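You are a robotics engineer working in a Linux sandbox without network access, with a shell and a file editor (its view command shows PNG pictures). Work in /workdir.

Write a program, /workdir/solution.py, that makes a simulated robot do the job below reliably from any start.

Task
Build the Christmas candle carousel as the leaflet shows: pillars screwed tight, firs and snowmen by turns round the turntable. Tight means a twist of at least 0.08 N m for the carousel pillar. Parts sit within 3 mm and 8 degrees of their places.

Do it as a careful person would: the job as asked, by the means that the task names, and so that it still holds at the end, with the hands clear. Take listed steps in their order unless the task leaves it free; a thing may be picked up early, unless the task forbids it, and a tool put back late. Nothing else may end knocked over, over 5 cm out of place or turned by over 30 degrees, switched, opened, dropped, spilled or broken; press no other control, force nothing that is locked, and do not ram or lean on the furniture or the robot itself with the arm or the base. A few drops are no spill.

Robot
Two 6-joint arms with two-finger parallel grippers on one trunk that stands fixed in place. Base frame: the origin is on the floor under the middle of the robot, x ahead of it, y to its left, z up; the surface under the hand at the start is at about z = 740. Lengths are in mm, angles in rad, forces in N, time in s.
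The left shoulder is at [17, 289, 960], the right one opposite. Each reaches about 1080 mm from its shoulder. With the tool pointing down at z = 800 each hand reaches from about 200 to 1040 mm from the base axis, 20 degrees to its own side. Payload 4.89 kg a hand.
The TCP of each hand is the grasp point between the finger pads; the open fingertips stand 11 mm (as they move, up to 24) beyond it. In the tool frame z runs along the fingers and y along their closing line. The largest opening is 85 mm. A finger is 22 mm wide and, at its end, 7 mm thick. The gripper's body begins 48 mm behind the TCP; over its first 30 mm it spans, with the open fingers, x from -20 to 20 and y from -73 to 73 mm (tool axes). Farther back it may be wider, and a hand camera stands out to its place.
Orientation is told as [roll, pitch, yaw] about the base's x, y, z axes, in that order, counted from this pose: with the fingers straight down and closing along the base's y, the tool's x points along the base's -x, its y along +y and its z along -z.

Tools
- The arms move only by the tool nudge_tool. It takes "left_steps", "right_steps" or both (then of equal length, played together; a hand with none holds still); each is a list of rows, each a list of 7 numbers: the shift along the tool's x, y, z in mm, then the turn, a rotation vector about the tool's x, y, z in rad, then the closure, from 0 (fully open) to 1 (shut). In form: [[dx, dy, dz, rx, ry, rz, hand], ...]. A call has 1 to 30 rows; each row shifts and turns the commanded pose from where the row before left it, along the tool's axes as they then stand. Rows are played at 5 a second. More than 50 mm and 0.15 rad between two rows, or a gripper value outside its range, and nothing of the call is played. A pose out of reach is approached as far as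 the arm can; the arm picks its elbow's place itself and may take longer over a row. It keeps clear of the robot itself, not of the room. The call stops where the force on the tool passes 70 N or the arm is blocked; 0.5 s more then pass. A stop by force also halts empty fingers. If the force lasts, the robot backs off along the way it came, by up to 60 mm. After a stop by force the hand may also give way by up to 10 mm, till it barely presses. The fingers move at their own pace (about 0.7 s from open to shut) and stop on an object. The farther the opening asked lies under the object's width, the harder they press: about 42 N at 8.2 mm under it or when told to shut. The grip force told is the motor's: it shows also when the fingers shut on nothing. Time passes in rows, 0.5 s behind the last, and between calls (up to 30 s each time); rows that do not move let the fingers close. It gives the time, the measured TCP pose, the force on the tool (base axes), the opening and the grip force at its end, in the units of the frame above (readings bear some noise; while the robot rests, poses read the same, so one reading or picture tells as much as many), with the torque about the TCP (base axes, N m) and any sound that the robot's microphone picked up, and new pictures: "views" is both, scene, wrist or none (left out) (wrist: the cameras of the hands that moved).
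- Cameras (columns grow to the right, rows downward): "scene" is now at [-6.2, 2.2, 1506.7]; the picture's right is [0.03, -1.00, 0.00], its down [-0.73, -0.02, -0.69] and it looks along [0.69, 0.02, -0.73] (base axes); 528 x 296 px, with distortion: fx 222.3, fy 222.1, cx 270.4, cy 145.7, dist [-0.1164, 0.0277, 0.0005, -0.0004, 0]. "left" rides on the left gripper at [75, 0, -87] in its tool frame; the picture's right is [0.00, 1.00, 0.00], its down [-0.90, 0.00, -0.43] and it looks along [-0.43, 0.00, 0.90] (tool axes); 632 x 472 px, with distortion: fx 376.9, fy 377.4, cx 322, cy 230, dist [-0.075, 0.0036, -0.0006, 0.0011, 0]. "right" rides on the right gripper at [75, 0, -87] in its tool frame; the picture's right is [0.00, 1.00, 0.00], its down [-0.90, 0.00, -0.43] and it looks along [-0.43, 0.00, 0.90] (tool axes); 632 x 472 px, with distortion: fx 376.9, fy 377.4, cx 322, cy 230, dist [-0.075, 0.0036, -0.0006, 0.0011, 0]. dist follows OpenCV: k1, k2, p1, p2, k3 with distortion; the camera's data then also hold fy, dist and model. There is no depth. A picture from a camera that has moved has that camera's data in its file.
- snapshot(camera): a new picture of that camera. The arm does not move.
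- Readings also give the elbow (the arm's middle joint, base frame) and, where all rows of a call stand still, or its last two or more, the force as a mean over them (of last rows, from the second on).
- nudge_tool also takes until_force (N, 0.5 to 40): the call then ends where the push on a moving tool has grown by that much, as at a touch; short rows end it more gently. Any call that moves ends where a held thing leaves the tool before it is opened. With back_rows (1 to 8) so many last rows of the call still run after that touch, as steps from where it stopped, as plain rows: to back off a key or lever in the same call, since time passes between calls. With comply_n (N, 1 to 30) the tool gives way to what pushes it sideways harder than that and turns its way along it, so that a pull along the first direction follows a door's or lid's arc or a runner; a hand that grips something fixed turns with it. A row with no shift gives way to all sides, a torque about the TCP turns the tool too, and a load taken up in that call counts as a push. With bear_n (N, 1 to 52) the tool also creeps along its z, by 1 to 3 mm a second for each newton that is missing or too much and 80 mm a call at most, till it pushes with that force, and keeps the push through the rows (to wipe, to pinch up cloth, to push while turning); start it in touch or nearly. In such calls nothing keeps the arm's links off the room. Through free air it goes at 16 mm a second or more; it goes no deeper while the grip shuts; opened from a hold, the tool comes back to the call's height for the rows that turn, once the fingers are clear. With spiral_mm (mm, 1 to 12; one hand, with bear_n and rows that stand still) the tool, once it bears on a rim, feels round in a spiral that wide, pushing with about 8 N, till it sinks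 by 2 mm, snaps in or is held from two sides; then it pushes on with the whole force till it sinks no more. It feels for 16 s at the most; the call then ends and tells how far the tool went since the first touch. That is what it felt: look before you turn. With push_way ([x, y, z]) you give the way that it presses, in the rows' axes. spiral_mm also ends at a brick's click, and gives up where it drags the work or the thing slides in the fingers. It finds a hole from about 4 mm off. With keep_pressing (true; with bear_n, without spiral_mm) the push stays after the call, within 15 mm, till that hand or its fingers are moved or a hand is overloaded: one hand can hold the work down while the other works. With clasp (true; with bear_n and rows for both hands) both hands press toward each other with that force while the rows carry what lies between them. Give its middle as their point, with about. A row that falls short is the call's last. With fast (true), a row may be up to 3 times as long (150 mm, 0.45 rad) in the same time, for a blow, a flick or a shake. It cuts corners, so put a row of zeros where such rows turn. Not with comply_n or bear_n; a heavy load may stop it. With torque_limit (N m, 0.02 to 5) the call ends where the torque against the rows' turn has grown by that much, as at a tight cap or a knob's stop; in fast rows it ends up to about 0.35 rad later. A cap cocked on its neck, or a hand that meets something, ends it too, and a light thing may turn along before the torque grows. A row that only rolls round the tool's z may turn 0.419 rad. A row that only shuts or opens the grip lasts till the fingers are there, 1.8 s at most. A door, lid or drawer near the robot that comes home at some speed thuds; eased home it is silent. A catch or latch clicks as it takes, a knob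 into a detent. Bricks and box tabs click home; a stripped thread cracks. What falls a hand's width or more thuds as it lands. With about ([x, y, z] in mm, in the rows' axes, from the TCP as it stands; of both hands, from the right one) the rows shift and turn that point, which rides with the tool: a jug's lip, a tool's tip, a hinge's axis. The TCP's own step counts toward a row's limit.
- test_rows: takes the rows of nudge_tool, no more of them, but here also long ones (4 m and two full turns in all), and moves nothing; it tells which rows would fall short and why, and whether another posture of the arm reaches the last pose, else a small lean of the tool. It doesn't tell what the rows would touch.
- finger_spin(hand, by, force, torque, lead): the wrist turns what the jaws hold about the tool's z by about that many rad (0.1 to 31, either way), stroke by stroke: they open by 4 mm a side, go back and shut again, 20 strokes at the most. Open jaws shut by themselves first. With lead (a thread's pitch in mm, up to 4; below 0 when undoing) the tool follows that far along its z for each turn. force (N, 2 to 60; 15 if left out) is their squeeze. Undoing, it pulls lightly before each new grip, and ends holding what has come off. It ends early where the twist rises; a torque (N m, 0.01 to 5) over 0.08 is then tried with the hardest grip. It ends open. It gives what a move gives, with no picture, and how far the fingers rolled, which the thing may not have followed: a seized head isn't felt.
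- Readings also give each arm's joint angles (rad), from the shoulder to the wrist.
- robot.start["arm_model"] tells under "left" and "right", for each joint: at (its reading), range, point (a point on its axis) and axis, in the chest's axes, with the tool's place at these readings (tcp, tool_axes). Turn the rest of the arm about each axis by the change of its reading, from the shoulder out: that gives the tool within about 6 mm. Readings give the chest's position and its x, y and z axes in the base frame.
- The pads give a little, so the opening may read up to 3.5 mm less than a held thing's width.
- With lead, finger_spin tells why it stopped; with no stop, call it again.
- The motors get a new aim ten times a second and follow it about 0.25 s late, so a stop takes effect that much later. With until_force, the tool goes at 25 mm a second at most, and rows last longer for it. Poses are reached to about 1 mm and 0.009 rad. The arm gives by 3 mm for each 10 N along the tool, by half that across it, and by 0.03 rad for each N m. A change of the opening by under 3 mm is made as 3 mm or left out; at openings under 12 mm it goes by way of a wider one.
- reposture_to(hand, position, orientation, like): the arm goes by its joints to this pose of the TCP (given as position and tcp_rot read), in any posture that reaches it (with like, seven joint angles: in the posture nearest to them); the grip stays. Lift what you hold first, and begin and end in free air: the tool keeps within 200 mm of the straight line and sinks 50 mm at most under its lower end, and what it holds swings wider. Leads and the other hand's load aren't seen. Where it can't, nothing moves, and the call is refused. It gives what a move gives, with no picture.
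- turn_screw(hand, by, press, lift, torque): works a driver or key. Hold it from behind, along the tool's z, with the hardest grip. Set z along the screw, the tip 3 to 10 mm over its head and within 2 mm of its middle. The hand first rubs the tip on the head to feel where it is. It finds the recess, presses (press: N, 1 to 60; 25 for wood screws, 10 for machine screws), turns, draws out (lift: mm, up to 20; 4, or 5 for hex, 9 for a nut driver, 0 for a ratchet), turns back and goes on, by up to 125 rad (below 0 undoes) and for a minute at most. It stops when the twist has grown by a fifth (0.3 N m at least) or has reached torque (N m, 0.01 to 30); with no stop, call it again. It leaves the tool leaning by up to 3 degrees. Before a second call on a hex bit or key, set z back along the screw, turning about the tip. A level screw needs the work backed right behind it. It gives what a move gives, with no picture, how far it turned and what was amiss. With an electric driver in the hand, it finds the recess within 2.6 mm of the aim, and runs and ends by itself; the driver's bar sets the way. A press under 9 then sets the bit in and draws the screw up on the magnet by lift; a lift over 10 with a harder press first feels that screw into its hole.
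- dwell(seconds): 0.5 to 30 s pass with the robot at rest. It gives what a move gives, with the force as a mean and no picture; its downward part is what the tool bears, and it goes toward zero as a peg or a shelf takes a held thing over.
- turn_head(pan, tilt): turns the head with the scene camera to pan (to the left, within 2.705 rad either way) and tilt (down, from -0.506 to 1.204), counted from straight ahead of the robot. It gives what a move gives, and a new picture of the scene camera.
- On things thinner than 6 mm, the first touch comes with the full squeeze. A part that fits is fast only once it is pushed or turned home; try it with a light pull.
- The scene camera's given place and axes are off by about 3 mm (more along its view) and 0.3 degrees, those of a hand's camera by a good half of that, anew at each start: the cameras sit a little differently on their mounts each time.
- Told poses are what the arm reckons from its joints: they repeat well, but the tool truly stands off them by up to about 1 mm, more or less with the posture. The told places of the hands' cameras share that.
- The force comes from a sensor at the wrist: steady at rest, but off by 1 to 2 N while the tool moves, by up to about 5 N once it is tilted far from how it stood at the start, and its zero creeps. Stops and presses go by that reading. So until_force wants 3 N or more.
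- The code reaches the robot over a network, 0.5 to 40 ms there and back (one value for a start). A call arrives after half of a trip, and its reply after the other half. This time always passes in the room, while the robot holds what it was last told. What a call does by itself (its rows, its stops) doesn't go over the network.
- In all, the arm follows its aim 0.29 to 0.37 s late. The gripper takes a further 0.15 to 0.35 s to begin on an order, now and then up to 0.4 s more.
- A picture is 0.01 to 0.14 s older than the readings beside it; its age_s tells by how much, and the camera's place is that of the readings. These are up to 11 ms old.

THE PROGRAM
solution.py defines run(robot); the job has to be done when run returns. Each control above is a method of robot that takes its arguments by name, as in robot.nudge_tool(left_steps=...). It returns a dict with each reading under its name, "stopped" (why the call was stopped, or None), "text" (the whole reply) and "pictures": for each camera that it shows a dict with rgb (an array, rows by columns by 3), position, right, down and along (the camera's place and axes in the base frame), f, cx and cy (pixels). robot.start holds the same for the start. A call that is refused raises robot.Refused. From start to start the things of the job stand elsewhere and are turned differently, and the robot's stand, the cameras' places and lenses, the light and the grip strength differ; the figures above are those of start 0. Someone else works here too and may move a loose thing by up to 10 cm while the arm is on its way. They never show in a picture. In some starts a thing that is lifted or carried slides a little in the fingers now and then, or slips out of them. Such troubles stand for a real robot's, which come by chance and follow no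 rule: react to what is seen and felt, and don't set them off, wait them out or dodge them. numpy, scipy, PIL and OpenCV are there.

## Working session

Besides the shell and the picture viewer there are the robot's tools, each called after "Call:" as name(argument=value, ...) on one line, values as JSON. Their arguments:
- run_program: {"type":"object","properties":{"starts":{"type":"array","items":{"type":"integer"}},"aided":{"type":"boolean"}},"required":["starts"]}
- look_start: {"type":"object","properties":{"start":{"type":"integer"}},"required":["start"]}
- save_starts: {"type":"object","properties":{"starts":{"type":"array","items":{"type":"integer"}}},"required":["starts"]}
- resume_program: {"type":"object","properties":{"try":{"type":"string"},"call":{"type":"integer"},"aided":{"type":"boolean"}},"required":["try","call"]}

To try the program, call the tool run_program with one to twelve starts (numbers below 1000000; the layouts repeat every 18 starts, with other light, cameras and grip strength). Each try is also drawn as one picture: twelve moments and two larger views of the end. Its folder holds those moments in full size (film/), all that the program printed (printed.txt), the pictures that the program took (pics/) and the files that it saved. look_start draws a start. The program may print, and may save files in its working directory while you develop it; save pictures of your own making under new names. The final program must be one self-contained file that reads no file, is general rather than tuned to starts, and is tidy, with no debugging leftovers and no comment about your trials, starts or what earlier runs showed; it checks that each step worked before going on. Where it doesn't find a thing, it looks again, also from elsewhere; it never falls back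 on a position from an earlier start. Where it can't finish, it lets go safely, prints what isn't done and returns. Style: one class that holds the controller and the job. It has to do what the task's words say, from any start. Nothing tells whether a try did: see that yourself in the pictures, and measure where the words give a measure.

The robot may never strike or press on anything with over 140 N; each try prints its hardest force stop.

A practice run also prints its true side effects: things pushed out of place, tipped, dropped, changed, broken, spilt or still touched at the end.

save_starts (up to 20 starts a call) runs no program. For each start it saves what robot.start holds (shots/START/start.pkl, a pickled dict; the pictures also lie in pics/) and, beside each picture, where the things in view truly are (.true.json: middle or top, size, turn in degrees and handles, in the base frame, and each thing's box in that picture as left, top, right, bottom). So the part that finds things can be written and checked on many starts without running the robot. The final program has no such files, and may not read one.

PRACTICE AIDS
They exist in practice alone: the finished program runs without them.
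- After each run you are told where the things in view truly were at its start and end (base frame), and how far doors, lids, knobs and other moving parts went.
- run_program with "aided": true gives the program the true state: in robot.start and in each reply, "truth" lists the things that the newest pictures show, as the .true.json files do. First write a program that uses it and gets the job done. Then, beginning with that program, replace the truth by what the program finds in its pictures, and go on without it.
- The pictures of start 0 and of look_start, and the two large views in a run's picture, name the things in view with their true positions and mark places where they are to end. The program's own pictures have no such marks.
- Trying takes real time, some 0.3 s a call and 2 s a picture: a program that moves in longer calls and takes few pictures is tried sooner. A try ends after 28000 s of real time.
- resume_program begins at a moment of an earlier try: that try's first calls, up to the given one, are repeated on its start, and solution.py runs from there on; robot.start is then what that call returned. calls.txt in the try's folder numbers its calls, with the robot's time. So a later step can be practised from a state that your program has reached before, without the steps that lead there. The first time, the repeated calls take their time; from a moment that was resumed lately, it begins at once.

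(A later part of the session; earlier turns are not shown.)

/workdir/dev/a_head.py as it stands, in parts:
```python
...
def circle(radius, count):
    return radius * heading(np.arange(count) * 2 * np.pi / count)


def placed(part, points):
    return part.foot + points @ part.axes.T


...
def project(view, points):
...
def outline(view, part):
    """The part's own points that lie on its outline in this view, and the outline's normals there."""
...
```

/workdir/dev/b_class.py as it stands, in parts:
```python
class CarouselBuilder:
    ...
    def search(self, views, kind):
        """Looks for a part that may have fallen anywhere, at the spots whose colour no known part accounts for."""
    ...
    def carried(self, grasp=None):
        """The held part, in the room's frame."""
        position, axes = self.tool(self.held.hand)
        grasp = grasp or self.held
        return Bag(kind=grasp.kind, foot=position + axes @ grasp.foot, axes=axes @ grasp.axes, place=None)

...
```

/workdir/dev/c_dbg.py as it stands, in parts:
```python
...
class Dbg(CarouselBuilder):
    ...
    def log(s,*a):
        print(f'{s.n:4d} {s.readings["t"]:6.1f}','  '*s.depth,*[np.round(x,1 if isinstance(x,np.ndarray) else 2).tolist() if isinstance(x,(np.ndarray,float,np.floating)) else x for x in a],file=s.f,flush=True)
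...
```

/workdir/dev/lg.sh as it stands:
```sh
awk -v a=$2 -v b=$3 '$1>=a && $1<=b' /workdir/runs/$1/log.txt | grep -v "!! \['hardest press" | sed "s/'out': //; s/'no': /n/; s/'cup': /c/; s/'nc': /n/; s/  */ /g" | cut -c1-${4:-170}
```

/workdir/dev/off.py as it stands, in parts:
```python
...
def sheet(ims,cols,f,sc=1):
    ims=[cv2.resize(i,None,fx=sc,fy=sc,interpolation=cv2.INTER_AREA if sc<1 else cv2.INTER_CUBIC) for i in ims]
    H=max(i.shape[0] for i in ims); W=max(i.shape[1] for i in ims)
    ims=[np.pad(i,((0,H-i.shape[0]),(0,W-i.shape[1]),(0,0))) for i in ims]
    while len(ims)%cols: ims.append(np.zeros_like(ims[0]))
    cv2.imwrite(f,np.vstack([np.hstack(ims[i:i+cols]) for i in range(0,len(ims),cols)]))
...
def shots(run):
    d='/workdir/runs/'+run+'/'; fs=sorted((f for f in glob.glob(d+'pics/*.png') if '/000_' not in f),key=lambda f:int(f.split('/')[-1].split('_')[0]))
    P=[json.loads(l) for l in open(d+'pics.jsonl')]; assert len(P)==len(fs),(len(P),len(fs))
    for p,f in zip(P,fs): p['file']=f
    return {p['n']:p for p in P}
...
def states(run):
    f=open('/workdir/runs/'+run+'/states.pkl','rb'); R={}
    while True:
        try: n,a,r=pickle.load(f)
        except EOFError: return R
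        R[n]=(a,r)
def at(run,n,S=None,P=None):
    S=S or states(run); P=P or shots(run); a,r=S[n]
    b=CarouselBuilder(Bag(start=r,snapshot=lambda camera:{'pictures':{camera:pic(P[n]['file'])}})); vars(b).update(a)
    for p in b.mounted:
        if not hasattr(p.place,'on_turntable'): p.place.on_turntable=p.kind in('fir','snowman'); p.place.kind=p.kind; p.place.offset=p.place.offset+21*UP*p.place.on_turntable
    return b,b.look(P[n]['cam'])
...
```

Call:
run_program(starts=[126,127,128,129,130,131,132,133,134,135])

```text
start 126: the program ran to its end; ended at 877 s after 441 calls; force stops 0; side effects: none; picture: runs/023_start126/film.png
truly, at the start (base frame, mm): carousel base middle [713.0, -68.0, 755.0], turned -105.0 degrees; finial middle [849.0, 279.0, 754.0], turned -177.0 degrees; finial middle [870.0, -87.0, 754.0], turned 179.0 degrees; carousel turntable middle [820.0, -277.0, 835.0], turned 59.0 degrees; wooden fir middle [658.0, -225.0, 768.0], turned 178.0 degrees; wooden snowman middle [540.0, 68.0, 767.0], turned -154.0 degrees; wooden fir middle [639.0, -362.0, 768.0], turned -145.0 degrees; wooden snowman middle [665.0, -312.0, 767.0], turned -125.0 degrees; carousel bridge middle [560.0, -93.0, 746.0], turned -81.0 degrees; fan wheel middle [647.0, 215.0, 760.0], turned -32.0 degrees; short candle middle [612.0, -253.0, 771.0], turned 57.0 degrees; short candle middle [483.0, -312.0, 771.0], turned -29.0 degrees; short candle middle [545.0, -300.0, 775.0], turned -90.0 degrees; short candle middle [566.0, -406.0, 771.0], turned 83.0 degrees; carousel pillar middle [819.0, 122.0, 814.0], turned -89.0 degrees; carousel pillar middle [867.0, 177.0, 814.0], turned -54.0 degrees
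truly, at the end (base frame, mm): carousel base middle [714.0, -67.0, 755.0], turned -109.0 degrees; finial middle [692.0, -130.0, 910.0], turned -120.0 degrees; finial middle [736.0, -5.0, 910.0], turned -128.0 degrees; carousel turntable middle [714.0, -67.0, 856.0], turned -19.0 degrees; wooden fir middle [745.0, -78.0, 794.0], turned -32.0 degrees; wooden snowman middle [724.0, -37.0, 793.0], turned 57.0 degrees; wooden fir middle [684.0, -57.0, 794.0], turned -153.0 degrees; wooden snowman middle [704.0, -97.0, 793.0], turned -90.0 degrees; carousel bridge middle [714.0, -68.0, 889.0], turned -109.0 degrees; fan wheel middle [714.0, -68.0, 951.0], turned -55.0 degrees; short candle middle [779.0, -36.0, 789.0], turned 56.0 degrees; short candle middle [682.0, -2.0, 789.0], turned -22.0 degrees; short candle middle [745.0, -132.0, 789.0], turned 45.0 degrees; short candle middle [649.0, -99.0, 789.0], turned 106.0 degrees; carousel pillar middle [736.0, -5.0, 833.0], turned -100.0 degrees; carousel pillar middle [693.0, -130.0, 833.0], turned -78.0 degrees
Setback: the fingers did not close on the finial
The carousel is built.

start 127: the program ran to its end; ended at 855 s after 422 calls; force stops 0; side effects: none; picture: runs/023_start127/film.png
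truly, at the start (base frame, mm): carousel base middle [821.0, 32.0, 755.0], turned -94.0 degrees; finial middle [681.0, 85.0, 754.0], turned 57.0 degrees; finial middle [854.0, 223.0, 754.0], turned -147.0 degrees; carousel turntable middle [898.0, -163.0, 835.0], turned -79.0 degrees; wooden fir middle [665.0, -53.0, 768.0], turned -138.0 degrees; wooden snowman middle [676.0, 164.0, 767.0], turned 75.0 degrees; wooden fir middle [846.0, -262.0, 768.0], turned 67.0 degrees; wooden snowman middle [668.0, 11.0, 767.0], turned -134.0 degrees; carousel bridge middle [572.0, 28.0, 746.0], turned -115.0 degrees; fan wheel middle [655.0, 409.0, 760.0], turned -15.0 degrees; short candle middle [745.0, -168.0, 771.0], turned -50.0 degrees; short candle middle [586.0, -142.0, 775.0], turned -101.0 degrees; short candle middle [696.0, -101.0, 771.0], turned -143.0 degrees; short candle middle [595.0, -282.0, 771.0], turned 49.0 degrees; carousel pillar middle [798.0, 177.0, 814.0], turned -73.0 degrees; carousel pillar middle [722.0, 252.0, 814.0], turned -83.0 degrees
truly, at the end (base frame, mm): carousel base middle [822.0, 33.0, 755.0], turned -96.0 degrees; finial middle [815.0, -32.0, 910.0], turned 110.0 degrees; finial middle [829.0, 99.0, 910.0], turned 121.0 degrees; carousel turntable middle [822.0, 33.0, 856.0], turned 173.0 degrees; wooden fir middle [854.0, 29.0, 794.0], turned 64.0 degrees; wooden snowman middle [826.0, 65.0, 793.0], turned -23.0 degrees; wooden fir middle [790.0, 37.0, 794.0], turned 67.0 degrees; wooden snowman middle [818.0, 1.0, 793.0], turned -36.0 degrees; carousel bridge middle [822.0, 33.0, 889.0], turned -96.0 degrees; fan wheel middle [822.0, 34.0, 951.0], turned -45.0 degrees; short candle middle [867.0, -23.0, 789.0], turned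 -80.0 degrees; short candle middle [776.0, 90.0, 789.0], turned -78.0 degrees; short candle middle [878.0, 78.0, 789.0], turned -99.0 degrees; short candle middle [765.0, -12.0, 789.0], turned 73.0 degrees; carousel pillar middle [829.0, 99.0, 833.0], turned -81.0 degrees; carousel pillar middle [815.0, -33.0, 833.0], turned -104.0 degrees
The carousel is built.

start 128: the program ran to its end; ended at 844 s after 423 calls; force stops 0; side effects: none; picture: runs/023_start128/film.png
truly, at the start (base frame, mm): carousel base middle [781.0, 58.0, 755.0], turned -3.0 degrees; finial middle [595.0, -12.0, 754.0], turned -86.0 degrees; finial middle [588.0, 99.0, 754.0], turned -78.0 degrees; carousel turntable middle [753.0, -132.0, 835.0], turned 65.0 degrees; wooden fir middle [636.0, -29.0, 768.0], turned -8.0 degrees; wooden snowman middle [745.0, -231.0, 767.0], turned 26.0 degrees; wooden fir middle [642.0, -274.0, 768.0], turned -156.0 degrees; wooden snowman middle [650.0, -111.0, 767.0], turned 33.0 degrees; carousel bridge middle [517.0, 49.0, 746.0], turned -85.0 degrees; fan wheel middle [620.0, 294.0, 760.0], turned 75.0 degrees; short candle middle [511.0, -92.0, 775.0], turned -94.0 degrees; short candle middle [649.0, -166.0, 771.0], turned 89.0 degrees; short candle middle [650.0, -201.0, 771.0], turned 9.0 degrees; short candle middle [567.0, -263.0, 771.0], turned -154.0 degrees; carousel pillar middle [846.0, 220.0, 814.0], turned -123.0 degrees; carousel pillar middle [765.0, 282.0, 814.0], turned -127.0 degrees
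truly, at the end (base frame, mm): carousel base middle [779.0, 58.0, 755.0], turned -5.0 degrees; finial middle [845.0, 53.0, 910.0], turned -64.0 degrees; finial middle [714.0, 64.0, 910.0], turned -70.0 degrees; carousel turntable middle [779.0, 58.0, 856.0], turned 85.0 degrees; wooden fir middle [782.0, 90.0, 794.0], turned -122.0 degrees; wooden snowman middle [748.0, 61.0, 793.0], turned 2.0 degrees; wooden fir middle [776.0, 26.0, 794.0], turned -73.0 degrees; wooden snowman middle [811.0, 56.0, 793.0], turned -131.0 degrees; carousel bridge middle [779.0, 58.0, 889.0], turned -5.0 degrees; fan wheel middle [779.0, 58.0, 951.0], turned 60.0 degrees; short candle middle [733.0, 113.0, 789.0], turned -124.0 degrees; short candle middle [834.0, 104.0, 789.0], turned 36.0 degrees; short candle middle [826.0, 3.0, 789.0], turned 115.0 degrees; short candle middle [724.0, 12.0, 789.0], turned -93.0 degrees; carousel pillar middle [845.0, 53.0, 833.0], turned -130.0 degrees; carousel pillar middle [714.0, 64.0, 833.0], turned -142.0 degrees
The carousel is built.

start 129: the program ran to its end; ended at 1226 s after 568 calls; force stops 0; side effects: none; picture: runs/023_start129/film.png
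truly, at the start (base frame, mm): carousel base middle [689.0, 115.0, 755.0], turned 7.0 degrees; finial middle [627.0, -112.0, 754.0], turned 165.0 degrees; finial middle [858.0, 247.0, 754.0], turned 145.0 degrees; carousel turntable middle [768.0, -133.0, 835.0], turned -171.0 degrees; wooden fir middle [838.0, 71.0, 768.0], turned -119.0 degrees; wooden snowman middle [804.0, -51.0, 767.0], turned 78.0 degrees; wooden fir middle [659.0, -246.0, 768.0], turned 38.0 degrees; wooden snowman middle [509.0, 51.0, 767.0], turned -163.0 degrees; carousel bridge middle [492.0, -117.0, 746.0], turned 88.0 degrees; fan wheel middle [652.0, 332.0, 760.0], turned -98.0 degrees; short candle middle [608.0, -19.0, 771.0], turned 177.0 degrees; short candle middle [601.0, -60.0, 771.0], turned -121.0 degrees; short candle middle [676.0, -82.0, 771.0], turned 109.0 degrees; short candle middle [619.0, -292.0, 771.0], turned -109.0 degrees; carousel pillar middle [859.0, 178.0, 814.0], turned -84.0 degrees; carousel pillar middle [796.0, 275.0, 814.0], turned -114.0 degrees
truly, at the end (base frame, mm): carousel base middle [632.0, 95.0, 755.0], turned -18.0 degrees; finial middle [695.0, 75.0, 910.0], turned -179.0 degrees; finial middle [569.0, 116.0, 910.0], turned 130.0 degrees; carousel turntable middle [632.0, 95.0, 856.0], turned 161.0 degrees; wooden fir middle [643.0, 125.0, 794.0], turned -155.0 degrees; wooden snowman middle [662.0, 84.0, 793.0], turned -142.0 degrees; wooden fir middle [621.0, 65.0, 794.0], turned 92.0 degrees; wooden snowman middle [602.0, 105.0, 793.0], turned 130.0 degrees; carousel bridge middle [633.0, 95.0, 889.0], turned 161.0 degrees; fan wheel middle [632.0, 95.0, 951.0], turned -120.0 degrees; short candle middle [665.0, 31.0, 789.0],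 turned -131.0 degrees; short candle middle [568.0, 63.0, 789.0], turned -96.0 degrees; short candle middle [697.0, 128.0, 789.0], turned 21.0 degrees; short candle middle [600.0, 160.0, 789.0], turned 171.0 degrees; carousel pillar middle [695.0, 74.0, 833.0], turned -117.0 degrees; carousel pillar middle [570.0, 116.0, 833.0], turned -148.0 degrees
Setback: the fingers met something at the bridge
Setback: the bridge does not go into its place
The carousel is built.

start 130: the program ran to its end; ended at 835 s after 408 calls; force stops 0; side effects: none; picture: runs/023_start130/film.png
truly, at the start (base frame, mm): carousel base middle [713.0, 71.0, 755.0], turned -92.0 degrees; finial middle [817.0, 379.0, 754.0], turned 46.0 degrees; finial middle [830.0, 227.0, 754.0], turned -148.0 degrees; carousel turntable middle [835.0, -167.0, 835.0], turned 176.0 degrees; wooden fir middle [802.0, -79.0, 768.0], turned -152.0 degrees; wooden snowman middle [850.0, -48.0, 767.0], turned 59.0 degrees; wooden fir middle [714.0, -327.0, 768.0], turned -7.0 degrees; wooden snowman middle [498.0, -340.0, 767.0], turned -155.0 degrees; carousel bridge middle [532.0, 68.0, 746.0], turned 60.0 degrees; fan wheel middle [643.0, 335.0, 760.0], turned -109.0 degrees; short candle middle [725.0, -126.0, 771.0], turned 86.0 degrees; short candle middle [497.0, -147.0, 771.0], turned 132.0 degrees; short candle middle [609.0, -269.0, 771.0], turned -70.0 degrees; short candle middle [621.0, -359.0, 771.0], turned -128.0 degrees; carousel pillar middle [859.0, 99.0, 814.0], turned -60.0 degrees; carousel pillar middle [842.0, 165.0, 814.0], turned -89.0 degrees
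truly, at the end (base frame, mm): carousel base middle [713.0, 72.0, 755.0], turned -94.0 degrees; finial middle [709.0, 6.0, 910.0], turned -57.0 degrees; finial middle [717.0, 138.0, 910.0], turned 128.0 degrees; carousel turntable middle [713.0, 72.0, 856.0], turned 87.0 degrees; wooden fir middle [745.0, 70.0, 794.0], turned 13.0 degrees; wooden snowman middle [712.0, 40.0, 793.0], turned 131.0 degrees; wooden fir middle [681.0, 74.0, 794.0], turned -9.0 degrees; wooden snowman middle [715.0, 104.0, 793.0], turned 127.0 degrees; carousel bridge middle [713.0, 72.0, 889.0], turned 86.0 degrees; fan wheel middle [713.0, 72.0, 951.0], turned -132.0 degrees; short candle middle [767.0, 120.0, 789.0], turned 137.0 degrees; short candle middle [760.0, 18.0, 789.0], turned 155.0 degrees; short candle middle [665.0, 126.0, 789.0], turned -55.0 degrees; short candle middle [659.0, 24.0, 789.0], turned -98.0 degrees; carousel pillar middle [709.0, 6.0, 833.0], turned -69.0 degrees; carousel pillar middle [717.0, 138.0, 833.0], turned -90.0 degrees
The carousel is built.

start 131: the program ran to its end; ended at 839 s after 421 calls; force stops 0; side effects: none; picture: runs/023_start131/film.png
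truly, at the start (base frame, mm): carousel base middle [792.0, -11.0, 755.0], turned -89.0 degrees; finial middle [801.0, 118.0, 754.0], turned -178.0 degrees; finial middle [949.0, 168.0, 754.0], turned -151.0 degrees; carousel turntable middle [931.0, -189.0, 835.0], turned -130.0 degrees; wooden fir middle [765.0, -133.0, 768.0], turned -89.0 degrees; wooden snowman middle [716.0, -430.0, 767.0], turned -52.0 degrees; wooden fir middle [776.0, -401.0, 768.0], turned 59.0 degrees; wooden snowman middle [865.0, -297.0, 767.0], turned 9.0 degrees; carousel bridge middle [644.0, -17.0, 746.0], turned -78.0 degrees; fan wheel middle [770.0, 385.0, 760.0], turned 175.0 degrees; short candle middle [730.0, -291.0, 771.0], turned -150.0 degrees; short candle middle [708.0, -209.0, 771.0], turned -44.0 degrees; short candle middle [590.0, -219.0, 771.0], turned 111.0 degrees; short candle middle [786.0, -314.0, 771.0], turned -83.0 degrees; carousel pillar middle [825.0, 229.0, 814.0], turned -91.0 degrees; carousel pillar middle [878.0, 226.0, 814.0], turned -62.0 degrees
truly, at the end (base frame, mm): carousel base middle [793.0, -12.0, 755.0], turned -91.0 degrees; finial middle [794.0, 54.0, 910.0], turned -164.0 degrees; carousel turntable middle [793.0, -12.0, 856.0], turned 179.0 degrees; wooden fir middle [825.0, -13.0, 794.0], turned 53.0 degrees; wooden snowman middle [793.0, 20.0, 793.0], turned -122.0 degrees; wooden fir middle [761.0, -12.0, 794.0], turned 65.0 degrees; wooden snowman middle [793.0, -45.0, 793.0], turned 106.0 degrees; carousel bridge middle [793.0, -12.0, 889.0], turned -91.0 degrees; fan wheel middle [793.0, -12.0, 951.0], turned 145.0 degrees; short candle middle [842.0, -65.0, 789.0], turned 0.0 degrees; short candle middle [845.0, 38.0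, 789.0], turned -168.0 degrees; short candle middle [743.0, 40.0, 789.0], turned 118.0 degrees; short candle middle [740.0, -62.0, 789.0], turned -68.0 degrees; carousel pillar middle [794.0, 54.0, 833.0], turned -100.0 degrees; carousel pillar middle [791.0, -78.0, 833.0], turned -75.0 degrees
The carousel is built.

start 132: the program ran to its end; ended at 833 s after 417 calls; force stops 0; side effects: none; picture: runs/023_start132/film.png
truly, at the start (base frame, mm): carousel base middle [781.0, 50.0, 755.0], turned 178.0 degrees; finial middle [520.0, -90.0, 754.0], turned 76.0 degrees; finial middle [669.0, 306.0, 754.0], turned 59.0 degrees; carousel turntable middle [797.0, -221.0, 835.0], turned -52.0 degrees; wooden fir middle [637.0, -130.0, 768.0], turned 101.0 degrees; wooden snowman middle [481.0, -136.0, 767.0], turned 81.0 degrees; wooden fir middle [650.0, -333.0, 768.0], turned -131.0 degrees; wooden snowman middle [655.0, -11.0, 767.0], turned 160.0 degrees; carousel bridge middle [600.0, 79.0, 746.0], turned -94.0 degrees; fan wheel middle [545.0, 279.0, 760.0], turned 11.0 degrees; short candle middle [574.0, -48.0, 771.0], turned 64.0 degrees; short candle middle [574.0, -175.0, 775.0], turned -91.0 degrees; short candle middle [552.0, -318.0, 771.0], turned -44.0 degrees; short candle middle [495.0, -268.0, 771.0], turned -120.0 degrees; carousel pillar middle [725.0, 220.0, 814.0], turned -87.0 degrees; carousel pillar middle [812.0, 304.0, 814.0], turned -58.0 degrees
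truly, at the end (base frame, mm): carousel base middle [783.0, 52.0, 755.0], turned 176.0 degrees; finial middle [717.0, 57.0, 910.0], turned 107.0 degrees; finial middle [849.0, 48.0, 910.0], turned 51.0 degrees; carousel turntable middle [783.0, 52.0, 856.0], turned -95.0 degrees; wooden fir middle [786.0, 84.0, 794.0], turned -14.0 degrees; wooden snowman middle [751.0, 55.0, 793.0], turned 41.0 degrees; wooden fir middle [780.0, 20.0, 794.0], turned -41.0 degrees; wooden snowman middle [815.0, 49.0, 793.0], turned -40.0 degrees; carousel bridge middle [783.0, 52.0, 889.0], turned 176.0 degrees; fan wheel middle [783.0, 52.0, 951.0], turned -4.0 degrees; short candle middle [837.0, 99.0, 789.0], turned -25.0 degrees; short candle middle [830.0, -2.0, 789.0], turned 6.0 degrees; short candle middle [728.0, 5.0, 789.0], turned 16.0 degrees; short candle middle [736.0, 107.0, 789.0], turned -142.0 degrees; carousel pillar middle [848.0, 47.0, 833.0], turned -97.0 degrees; carousel pillar middle [717.0, 57.0, 833.0], turned -73.0 degrees
The carousel is built.

start 133: the program ran to its end; ended at 848 s after 425 calls; force stops 0; side effects: none; picture: runs/023_start133/film.png
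truly, at the start (base frame, mm): carousel base middle [685.0, 2.0, 755.0], turned -87.0 degrees; finial middle [788.0, 150.0, 754.0], turned -128.0 degrees; finial middle [569.0, 137.0, 754.0], turned 42.0 degrees; carousel turntable middle [760.0, -241.0, 835.0], turned 150.0 degrees; wooden fir middle [638.0, -161.0, 768.0], turned 6.0 degrees; wooden snowman middle [817.0, -96.0, 767.0], turned 20.0 degrees; wooden fir middle [609.0, -332.0, 768.0], turned 5.0 degrees; wooden snowman middle [556.0, -119.0, 767.0], turned 101.0 degrees; carousel bridge middle [524.0, -7.0, 746.0], turned -91.0 degrees; fan wheel middle [613.0, 277.0, 760.0], turned -72.0 degrees; short candle middle [490.0, -151.0, 771.0], turned -132.0 degrees; short candle middle [650.0, -249.0, 771.0], turned 160.0 degrees; short candle middle [482.0, -292.0, 771.0], turned 87.0 degrees; short candle middle [535.0, -363.0, 771.0], turned -144.0 degrees; carousel pillar middle [743.0, 171.0, 814.0], turned -77.0 degrees; carousel pillar middle [764.0, 241.0, 814.0], turned -63.0 degrees
truly, at the end (base frame, mm): carousel base middle [685.0, 4.0, 755.0], turned -92.0 degrees; finial middle [687.0, 69.0, 910.0], turned 149.0 degrees; finial middle [683.0, -62.0, 910.0], turned 94.0 degrees; carousel turntable middle [685.0, 4.0, 856.0], turned 86.0 degrees; wooden fir middle [717.0, 1.0, 794.0], turned 159.0 degrees; wooden snowman middle [687.0, 36.0, 793.0], turned -80.0 degrees; wooden fir middle [653.0, 6.0, 794.0], turned 11.0 degrees; wooden snowman middle [683.0, -29.0, 793.0], turned 142.0 degrees; carousel bridge middle [685.0, 3.0, 889.0], turned -92.0 degrees; fan wheel middle [685.0, 3.0, 951.0], turned -95.0 degrees; short candle middle [737.0, 53.0, 789.0], turned -133.0 degrees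; short candle middle [734.0, -49.0, 789.0], turned -51.0 degrees; short candle middle [632.0, -46.0, 789.0], turned 109.0 degrees; short candle middle [635.0, 56.0, 789.0], turned -166.0 degrees; carousel pillar middle [683.0, -62.0, 833.0], turned -104.0 degrees; carousel pillar middle [687.0, 70.0, 833.0], turned -79.0 degrees
The carousel is built.

start 134: the program ran to its end; ended at 1016 s after 511 calls; force stops 0; side effects: none; picture: runs/023_start134/film.png
truly, at the start (base frame, mm): carousel base middle [881.0, -52.0, 755.0], turned 162.0 degrees; finial middle [698.0, 90.0, 754.0], turned 60.0 degrees; finial middle [593.0, 48.0, 754.0], turned -117.0 degrees; carousel turntable middle [926.0, -241.0, 835.0], turned -87.0 degrees; wooden fir middle [681.0, -151.0, 768.0], turned 92.0 degrees; wooden snowman middle [599.0, -110.0, 767.0], turned 12.0 degrees; wooden fir middle [718.0, -284.0, 768.0], turned -71.0 degrees; wooden snowman middle [931.0, -379.0, 767.0], turned -27.0 degrees; carousel bridge middle [654.0, -57.0, 746.0], turned -1.0 degrees; fan wheel middle [658.0, 228.0, 760.0], turned 90.0 degrees; short candle middle [593.0, -264.0, 771.0], turned -39.0 degrees; short candle middle [659.0, -218.0, 775.0], turned 67.0 degrees; short candle middle [651.0, -298.0, 775.0], turned -96.0 degrees; short candle middle [606.0, -391.0, 771.0], turned 24.0 degrees; carousel pillar middle [792.0, 138.0, 814.0], turned -54.0 degrees; carousel pillar middle [957.0, 181.0, 814.0], turned -84.0 degrees
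truly, at the end (base frame, mm): carousel base middle [883.0, -57.0, 755.0], turned 161.0 degrees; finial middle [946.0, -78.0, 910.0], turned 16.0 degrees; finial middle [821.0, -36.0, 910.0], turned -164.0 degrees; carousel turntable middle [883.0, -57.0, 856.0], turned -110.0 degrees; wooden fir middle [894.0, -26.0, 794.0], turned -60.0 degrees; wooden snowman middle [914.0, -68.0, 793.0], turned 146.0 degrees; wooden fir middle [873.0, -87.0, 794.0], turned -4.0 degrees; wooden snowman middle [853.0, -46.0, 793.0], turned -44.0 degrees; carousel bridge middle [883.0, -57.0, 889.0], turned -19.0 degrees; fan wheel middle [884.0, -57.0, 951.0], turned 68.0 degrees; short candle middle [852.0, 8.0, 789.0], turned -76.0 degrees; short candle middle [948.0, -25.0, 789.0], turned 29.0 degrees; short candle middle [915.0, -122.0, 789.0], turned -21.0 degrees; short candle middle [818.0, -89.0, 789.0], turned 78.0 degrees; carousel pillar middle [821.0, -35.0, 833.0], turned -60.0 degrees; carousel pillar middle [946.0, -78.0, 833.0], turned -106.0 degrees
Setback: the fingers did not close on the bridge
The carousel is built.

start 135: the program ran to its end; ended at 880 s after 456 calls; force stops 0; side effects: none; picture: runs/023_start135/film.png
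truly, at the start (base frame, mm): carousel base middle [740.0, 14.0, 755.0], turned -93.0 degrees; finial middle [936.0, 141.0, 754.0], turned -159.0 degrees; finial middle [916.0, -10.0, 754.0], turned -81.0 degrees; carousel turntable middle [895.0, -190.0, 835.0], turned 52.0 degrees; wooden fir middle [869.0, -50.0, 768.0], turned 88.0 degrees; wooden snowman middle [674.0, -207.0, 767.0], turned -131.0 degrees; wooden fir middle [763.0, -230.0, 768.0], turned -96.0 degrees; wooden snowman middle [688.0, -298.0, 767.0], turned 120.0 degrees; carousel bridge middle [587.0, 51.0, 746.0], turned 89.0 degrees; fan wheel middle [623.0, 360.0, 760.0], turned -78.0 degrees; short candle middle [648.0, -140.0, 771.0], turned -146.0 degrees; short candle middle [702.0, -138.0, 771.0], turned -59.0 degrees; short candle middle [545.0, -198.0, 771.0], turned -70.0 degrees; short candle middle [784.0, -151.0, 771.0], turned 6.0 degrees; carousel pillar middle [814.0, 153.0, 814.0], turned -95.0 degrees; carousel pillar middle [747.0, 207.0, 814.0], turned -97.0 degrees
truly, at the end (base frame, mm): carousel base middle [740.0, 17.0, 755.0], turned -96.0 degrees; finial middle [733.0, -49.0, 910.0], turned 100.0 degrees; finial middle [746.0, 82.0, 910.0], turned -171.0 degrees; carousel turntable middle [740.0, 17.0, 856.0], turned -5.0 degrees; wooden fir middle [772.0, 14.0, 794.0], turned -115.0 degrees; wooden snowman middle [737.0, -15.0, 793.0], turned -50.0 degrees; wooden fir middle [708.0, 20.0, 794.0], turned -104.0 degrees; wooden snowman middle [743.0, 49.0, 793.0], turned 30.0 degrees; carousel bridge middle [740.0, 17.0, 889.0], turned 84.0 degrees; fan wheel middle [740.0, 17.0, 951.0], turned -107.0 degrees; short candle middle [694.0, 72.0, 789.0], turned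 -123.0 degrees; short candle middle [785.0, -39.0, 789.0], turned 76.0 degrees; short candle middle [684.0, -29.0, 789.0], turned -55.0 degrees; short candle middle [796.0, 62.0, 789.0], turned 13.0 degrees; carousel pillar middle [746.0, 83.0, 833.0], turned -99.0 degrees; carousel pillar middle [733.0, -49.0, 833.0], turned -107.0 degrees
Setback: the finial slipped out
The carousel is built.
```

```bash
cd /workdir && cat dev/drag.py | head -20; python3 dev/drag.py runs/023_start129 | cut -c1-200 | head -20; sh dev/lg.sh 023_start129 335 500 200 | grep -v "settle\|in_place" | head -90
```

```text
import sys,re,numpy as np
for r in sys.argv[1:]:
    last=None; step=''; out=[]; first=None
    for l in open(r+'/log.txt'):
        if 'STEP' in l: step=' '.join(l.split()[3:5])
        m=re.search(r' base \[(.*?)\] (\S+) moved',l)
        if m:
            p=np.array(eval(m[1]))[:2]; y=float(m[2])
            if first is None: first=(p,y)
            if last is not None:
                d=np.linalg.norm(p-last[0]); a=(y-last[1]+45)%90-45
                if d>4 or abs(a)>3: out.append(f'{l.split()[0]}:{step} {d:.0f}mm {a:.0f}deg')
            last=(p,y)
    print(r[-6:],'; '.join(out))
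art129 86:screw_tight pillar 4mm -4deg; 417:fill bridge 11mm -1deg; 438:fill bridge 16mm -3deg; 448:fill bridge 15mm -8deg; 491:inspect 22mm -7deg
 337 658.2 base [689.1, 118.8, 739.9] 1.81 moved [-0.1, 0.0, -0.1] -0.09 {0.77, n399, c0.73, n60}
 337 658.2 STEP fill bridge
 337 658.2 STEP restand bridge
 337 658.2 plan bridge [492.5, -35.4, 768.0] ('left', 0.45, 7, 72, 11.5, [-1.57, 0.45, 0.0, 0.0, 0.45, 0.0]) 0.01
 337 658.2 plan bridge [575.0, 0.0, 765.0] ('left', 0, 7, -30, 21.3, [-0.0, 0.0, 0.0, 0.03, 0.0, 0.0]) 0.04
 341 670.9 sight bridge [492.4, -117.8, 740.0] moved [-0.1, -0.3, 0.0] {0.95, n296} 
 344 676.8 SETBACK the fingers met something at the bridge
 344 676.8 STEP free_hands 
 344 676.8 STEP survey 
 363 706.1 stock 8 True 1037 lacking []
 363 706.1 STEP inspect 
 370 722.0 base [689.8, 118.0, 740.0] 1.88 moved [-0.2, -1.5, 0.0] 0.16 {0.7, n1288, c0.54, n312}
 370 722.0 STEP fill bridge
 370 722.0 STEP restand bridge
 370 722.0 plan bridge [487.8, -189.3, 765.0] ('left', 0, 7, -72, 13.0, [-1.64, 0.0, 0.0, -0.0, 0.0, 0.0]) 0.05
 370 722.0 plan bridge [472.4, 17.5, 768.0] ('left', 0.45, 7, 30, 20.5, [-0.0, 0.45, 0.0, 0.03, 0.45, 0.0]) 0.11
 373 731.5 sight bridge [493.0, -117.3, 740.0] moved [0.5, 0.2, 0.0] {0.97, n309} 
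 379 740.3 held bridge d [1.3, -0.8, -0.6] w 24.0 {0.78, n0} 
 383 752.6 STEP fill bridge
 383 752.6 plan bridge [473.7, 18.9, 768.0] ('left', 0.45, 7, 30, 20.3, [-0.0, 0.45, 0.0, 0.03, 0.45, 0.0]) 0.19
 386 758.1 sight bridge [514.3, 17.7, 740.0] moved [0.4, -0.9, 0.0] {0.97, n370} 
 392 767.0 held bridge d [1.2, -0.5, -0.3] w 24.0 {0.93, n333} 
 394 773.2 held bridge d [1.1, -0.4, -0.6] w 24.0 {0.9, n333} 
 394 773.2 base [689.4, 118.6, 740.0] 1.65 moved [-0.3, 0.6, 0.0] -0.23 {0.77, n385, c0.67, n78}
 397 780.2 sink bridge 210.36 seat 143.5 entry 211
 398 782.4 push bridge 209.92 [0.2, -0.2, -0.4]
 399 785.4 push bridge 204.14 [0.6, 0.5, -5.8]
 400 788.4 push bridge 198.64 [-0.5, -0.5, -5.5]
 401 791.4 push bridge 192.54 [-0.2, -0.2, -6.1]
 402 794.4 push bridge 188.34 [-0.3, 0.8, -4.2]
 403 797.5 push bridge 186.86 [0.2, -0.8, -1.5]
 404 797.5 !! ['the left tool went since the first touch: [0.2, 0.0, -0.5]'] bridge from [514.3, 17.7, 740.0] at [648.2, 117.2, 955.5]
 404 814.3 feel bridge 186.53 [0.3, -0.4, -0.3]
 406 815.9 held bridge d [2.8, -0.2, -5.2] w 24.0 {0.32, n328} 
 406 815.9 base [689.9, 118.3, 740.0] 1.96 moved [0.5, -0.3, -0.0] 0.31 {0.72, n425, c0.75, n95}
 409 823.3 sink bridge 181.01 seat 143.5 entry 211
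 410 825.5 push bridge 179.92 [0.4, -0.6, -1.1]
 411 828.5 push bridge 175.11 [-1.1, 0.5, -4.8]
 412 831.6 push bridge 173.65 [-0.2, -0.3, -1.5]
 413 831.6 !! ['the left tool went since the first touch: [-1.8, -2.1, -5.4]'] bridge from [514.3, 17.7, 740.0] at [646.6, 114.6, 944.4]
 413 848.4 feel bridge 168.44 [-1.5, -1.0, -5.2]
 414 851.4 push bridge 167.05 [-0.5, -0.2, -1.4]
 415 851.4 !! ['the left tool went since the first touch: [-10.6, -4.9, -0.3]'] bridge from [514.3, 17.7, 740.0] at [635.6, 109.5, 942.9]
 415 864.4 feel bridge 167.31 [-10.2, -6.0, 0.3]
 417 866.5 held bridge d [4.2, 0.1, 0.3] w 24.0 {0.3, n324} 
 417 866.5 base [681.9, 110.9, 740.0] 1.27 moved [-8.0, -7.4, 0.0] -0.69 {0.71, n418, c0.64, n118}
 419 869.5 held bridge d [5.2, 0.2, -0.2] w 24.0 {0.33, n325} 
 419 869.5 base [682.0, 110.7, 740.0] 1.32 moved [0.0, -0.3, 0.0] 0.05 {0.74, n419, c0.64, n109}
 422 877.2 sink bridge 184.51 seat 143.5 entry 211
 423 879.5 push bridge 184.01 [0.2, -0.4, -0.5]
 424 882.5 push bridge 178.61 [0.3, 0.2, -5.4]
 425 885.5 push bridge 178.51 [-0.1, -0.3, -0.1]
 426 885.5 !! ['the left tool went since the first touch: [3.5, 3.2, -0.6]'] bridge from [514.3, 17.7, 740.0] at [646.9, 112.6, 952.9]
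 426 902.3 feel bridge 177.25 [2.7, 3.6, -1.3]
 428 904.1 held bridge d [3.2, 0.1, 0.8] w 24.0 {0.27, n329} 
 428 904.1 base [682.0, 110.9, 740.0] 1.35 moved [-0.0, 0.3, 0.0] 0.03 {0.79, n394, c0.62, n110}
 431 911.8 sink bridge 176.68 seat 143.5 entry 211
 432 914.0 push bridge 173.02 [-0.5, -0.0, -3.7]
 433 917.0 push bridge 172.72 [-0.1, 0.1, -0.3]
 434 917.0 !! ['the left tool went since the first touch: [-9.1, 1.6, -5.1]'] bridge from [514.3, 17.7, 740.0] at [633.8, 112.5, 941.7]
 434 927.8 feel bridge 168.09 [-8.9, 1.4, -4.6]
 435 930.8 push bridge 167.37 [0.2, 0.6, -0.7]
 436 930.8 !! ['the left tool went since the first touch: [-10.3, -1.2, -0.1]'] bridge from [514.3, 17.7, 740.0] at [623.3, 111.7, 941.0]
 436 941.8 feel bridge 167.28 [-10.8, -3.9, -0.1]
 438 943.9 held bridge d [4.9, -0.1, -0.3] w 24.0 {0.35, n325} 
 438 943.9 base [666.0, 110.0, 740.0] -2.04 moved [-16.0, -0.9, 0.0] -3.39 {0.7, n444, c0.49, n127}
 443 955.0 sink bridge 166.52 seat 143.5 entry 211
 444 957.2 push bridge 166.2 [0.3, -0.0, -0.3]
 445 960.2 push bridge 165.84 [0.2, -0.2, -0.4]
 446 960.2 !! ['the left tool went since the first touch: [-9.7, 1.3, 0.2]'] bridge from [514.3, 17.7, 740.0] at [613.8, 111.8, 940.8]
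 446 969.8 feel bridge 165.8 [-9.8, 1.4, -0.0]
 448 971.9 held bridge d [4.4, 0.0, 0.3] w 24.0 {0.31, n326} 
 448 971.9 base [655.2, 99.5, 740.0] -10.0 moved [-10.8, -10.5, 0.0] -7.95 {0.59, n412, c0.44, n114}
 450 975.1 held bridge d [3.9, -0.3, 0.1] w 24.0 {0.34, n326} 
 450 975.1 base [654.8, 99.4, 740.0] -11.44 moved [-0.4, -0.1, 0.0] -1.45 {0.76, n408, c0.54, n105}
 455 985.8 sink bridge 170.94 seat 143.5 entry 211
 456 988.0 push bridge 170.62 [-0.4, -0.0, -0.3]
 457 991.0 push bridge 169.96 [-0.4, -0.1, -0.7]
 458 991.0 !! ['the left tool went since the first touch: [-11.1, 3.3, -4.1]'] bridge from [514.3, 17.7, 740.0] at [603.6, 108.9, 940.8]
 458 1004.6 feel bridge 166.86 [-10.2, 2.5, -3.1]
 459 1007.6 push bridge 166.73 [0.1, -0.3, -0.1]
 460 1007.6 !! ['the left tool went since the first touch: [-10.6, 1.0, 0.1]'] bridge from [514.3, 17.7, 740.0] at [593.0, 109.6, 940.6]
 460 1018.8 feel bridge 166.85 [-10.6, 0.7, 0.1]
 461 1020.9 SETBACK the bridge does not go into its place
 461 1020.9 STEP free_hands 
 466 1032.2 STEP survey 
 484 1058.7 stock 8 True 1050 lacking []
 484 1058.7 STEP inspect 
 491 1075.4 base [633.6, 94.9, 740.0] -18.42 moved [0.6, -2.1, 0.0] -0.61 {0.66, n1262, c0.56, n298}
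 491 1075.4 STEP fill bridge
```

```bash
cd /workdir && cat > /tmp/t4.py <<'E'
exec(open('dev/off.py').read())
run='023_start129'
P=shots(run); S=states(run)
ims=[]
for n in (341,392,394,406,417,438):
    b,v=at(run,n,S,P)
    im=np.clip(v.rgb,0,255).astype(np.uint8)[...,::-1].copy()
    if b.held:
        c=b.carried()
        for q in project(v,placed(c,outline(v,c)[0])): cv2.circle(im,tuple(q.astype(int).tolist()),1,(255,0,255),-1)
        print(n,c.foot,c.axes[:,0],b.readings['left_force'],b.readings['left_ft_torque'])
    ims.append(im[::-1,::-1].copy())
sheet(ims,3,'/tmp/a.png',0.8)
E
python3 /tmp/t4.py; sed -n '340,345p;395,405p' runs/023_start129/calls.txt | cut -c1-220
```

```text
392 [514.16  17.5  777.9 ] [-1.    0.01 -0.  ] [0.6, -1.4, -0.5] [0.18, 0.09, 0.1]
394 [690.12 117.86 976.27] [-1.   -0.03 -0.01] [0.4, -1.8, -1.1] [0.23, 0.0, 0.14]
406 [689.3  117.98 957.56] [-1.   -0.02 -0.  ] [-0.2, -1.6, -0.7] [0.21, -0.04, 0.11]
417 [675.74 110.24 957.51] [-1.   -0.04  0.  ] [-0.2, -1.7, -0.8] [0.24, -0.04, 0.12]
438 [661.61 110.51 958.27] [-1.    0.04 -0.  ] [0.1, -1.1, -0.8] [0.15, 0.01, 0.04]
340 670.9 s nudge_tool
341 670.9 s snapshot
342 672.1 s nudge_tool
343 675.8 s nudge_tool
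344 676.8 s nudge_tool
345 681.8 s nudge_tool
395 776.3 s nudge_tool
396 777.3 s nudge_tool
397 780.2 s nudge_tool
398 782.4 s nudge_tool
399 785.4 s nudge_tool
400 788.4 s nudge_tool
401 791.4 s nudge_tool
402 794.4 s nudge_tool
403 797.5 s nudge_tool
404 814.3 s nudge_tool
405 815.9 s nudge_tool
```

View /tmp/a.png

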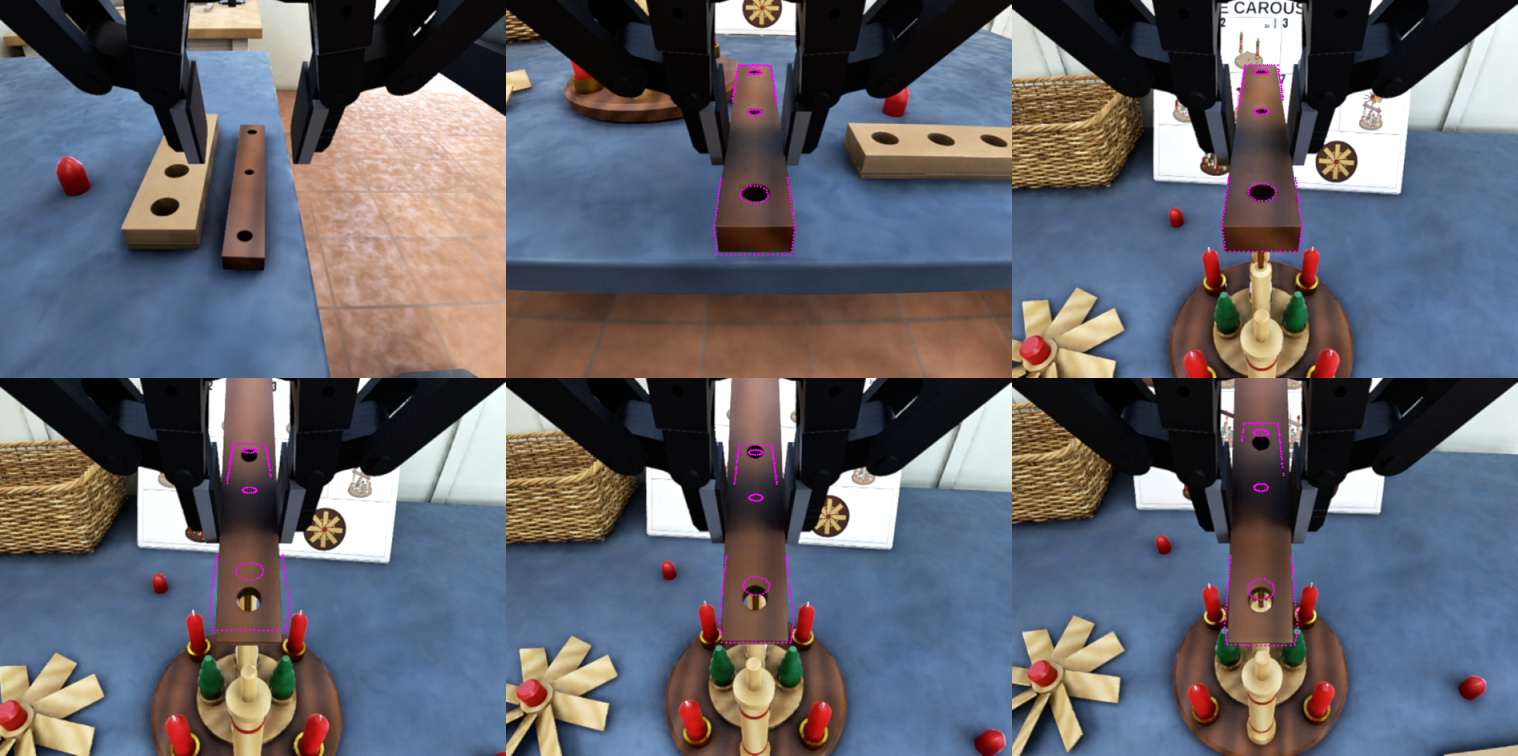

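```bash
cd /workdir && python3 - <<'E'
import re,glob,collections
C=collections.defaultdict(list)
for f in sorted(glob.glob('runs/01[6-9]*/log.txt')+glob.glob('runs/02*/log.txt')):
    L=open(f).read().split('\n'); first=True; plan=''
    for i,l in enumerate(L):
        if 'STEP fill' in l: first=True
        if ' plan ' in l: plan=l
        m=re.search(r'sink (\w+) ([\d.]+) seat (\S+) entry (\S+)',l)
        if m and first:
            first=False; k=m[1]; h=float(m[2]); seat=float(m[3]); entry=float(m[4])
            seq=[]
            for q in L[i+1:i+14]:
                mm=re.search(r'(push|feel|sink) \w+ ([\d.]+)',q)
                if 'STEP' in q: break
                if mm: seq.append(mm[1][0]+'%.0f'%float(mm[2]))
            C[k].append((h>seat+5,f[5:17],h,re.search(r"\('(.*?), \[",plan)[1] if plan else '',seq))
for k,v in C.items():
    print(k,len(v),sum(x[0] for x in v))
    for x in v:
        if x[0] and (k=='bridge' or len(x[4])>3): print('   ',x[1:4],' '.join(x[4]))
E
```

```text
pillar 151 0
turntable 73 0
snowman 143 2
fir 141 0
candle 257 82
bridge 65 17
    ('017_start49/', 210.92, "left', 0, 7, 30, 20.0") p211 f211 s211 p211 f210
    ('017_start51/', 165.26, "right', 0, 7, 30, 20.7") p158 f142
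    ('017_start56/', 211.11, "left', 0, 7, 30, 21.0") p211 f211 s211 p210 f211
    ('017_start56/', 210.19, "left', 0, 7, 30, 15.1") p210 f210 s211 p210 f210
    ('018_start67/', 164.2, "left', 0, 7, 30, 20.9") p162 f142
    ('018_start70/', 165.0, "right', 0, 7, 30, 20.8") p159 f142
    ('019_start75/', 152.79, "right', 0, 7, 30, 20.0") p148
    ('020_start80/', 164.92, "right', 0.45, 7, 30, 21.5") p151 p143
    ('020_start91/', 164.95, "right', 0.45, 7, 30, 20.9") p150 p142
    ('020_start92/', 164.81, "left', 0, 7, -30, 21.0") p150 p142
    ('020_start96/', 149.44, "right', 0.45, 7, 30, 21.1") p145
    ('021_start103', 166.26, "left', 0.45, 7, 30, 20.2") p166 p166 f143
    ('021_start95/', 164.89, "right', 0, 7, 30, 18.7") p148
    ('021_start99/', 161.97, "right', 0, 7, 30, 10.7") p156 p142
    ('022_start114', 166.23, "right', 0.45, 7, 30, 21.1") p156 p143
    ('022_start124', 210.49, "right', 0.45, 7, 30, 21.0") p210 p170 p166 p166 f143
    ('023_start129', 210.36, "left', 0.45, 7, 30, 20.3") p210 p204 p199 p193 p188 p187 f187 s181 p180
finial 122 42
fan 58 0
```

```bash
cd /workdir && python3 - <<'E'
import json,glob,numpy as np,collections
D=[]
for f in sorted(glob.glob('runs/018*/pics.jsonl')+glob.glob('runs/02[0-2]*/pics.jsonl')):
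    for l in open(f):
        p=json.loads(l)
        if p['held']=='bridge' and p['why']=='line_up' and p['truth']:
            T={t['name']:t for t in p['truth']}
            if 'carousel turntable' in T and 'carousel base' in T and 'carousel bridge' in T:
                b=np.array(T['carousel base']['centre']); 
                D.append((np.array(T['carousel turntable']['centre'])-b)[:2]); 
                if abs(D[-1]).max()>0: print(f[5:17],D[-1],T['carousel turntable']['tilt'],end='; ')
                break
print(len(D))
E
sh dev/lg.sh 022_start124 0 2000 200 | grep -B6 -A8 "sink bridge"
```

```text
018_start58/ [1. 0.] 0; 020_start83/ [1. 0.] 0; 020_start91/ [1. 0.] 0; 021_start105 [-1.  0.] 0; 022_start119 [1. 0.] 0; 34
 599 1202.7 sight bridge [656.1, -91.2, 740.0] moved [1.1, 1.3, 0.0] {0.95, n373} true d[-0.1, -1.8, 0.0] z740.0 tilt0 yaw88.0
 601 1207.7 settle 0 [-0.2, -0.2, -0.5]
 604 1210.7 held bridge d [0.5, 0.6, 0.0] w 23.9 {0.84, n339} true d[-0.7, -1.4, -0.2] z777.0 tilt0 yaw89.0
 606 1218.7 held bridge d [0.8, 0.9, -0.6] w 23.9 {0.81, n323} true d[-2.6, -0.7, 0.3] z975.0 tilt0 yaw-7.0
 606 1218.7 base [824.9, -50.5, 740.1] 173.13 moved [-1.4, -1.1, 0.0] 0.04 {0.7, n379, c0.62, n71}
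 607 1222.2 settle 0 [0.2, 0.0, 0.7]
 608 1225.2 sink bridge 210.49 seat 143.5 entry 211
 609 1227.5 push bridge 210.45 [0.3, 0.3, -0.0]
 610 1230.5 push bridge 170.4 [-0.6, 0.0, -40.0]
 611 1233.6 push bridge 166.41 [0.0, -0.1, -4.0]
 612 1236.7 push bridge 166.41 [0.2, 0.2, 0.0]
 613 1236.7 !! ['the right tool went since the first touch: [1.8, -0.5, -24.1]', 'stopped in row 2 (right hand): it sank and bears again, or is held from two sides; the commanded pose is now the measu
 613 1242.4 feel bridge 142.88 [2.1, -0.1, -23.5]
 616 1245.0 base [825.4, -50.7, 740.0] 173.21 moved [0.5, -0.2, -0.0] 0.08 {0.7, n495, c0.71, n109}
 616 1245.0 STEP fill finial
```

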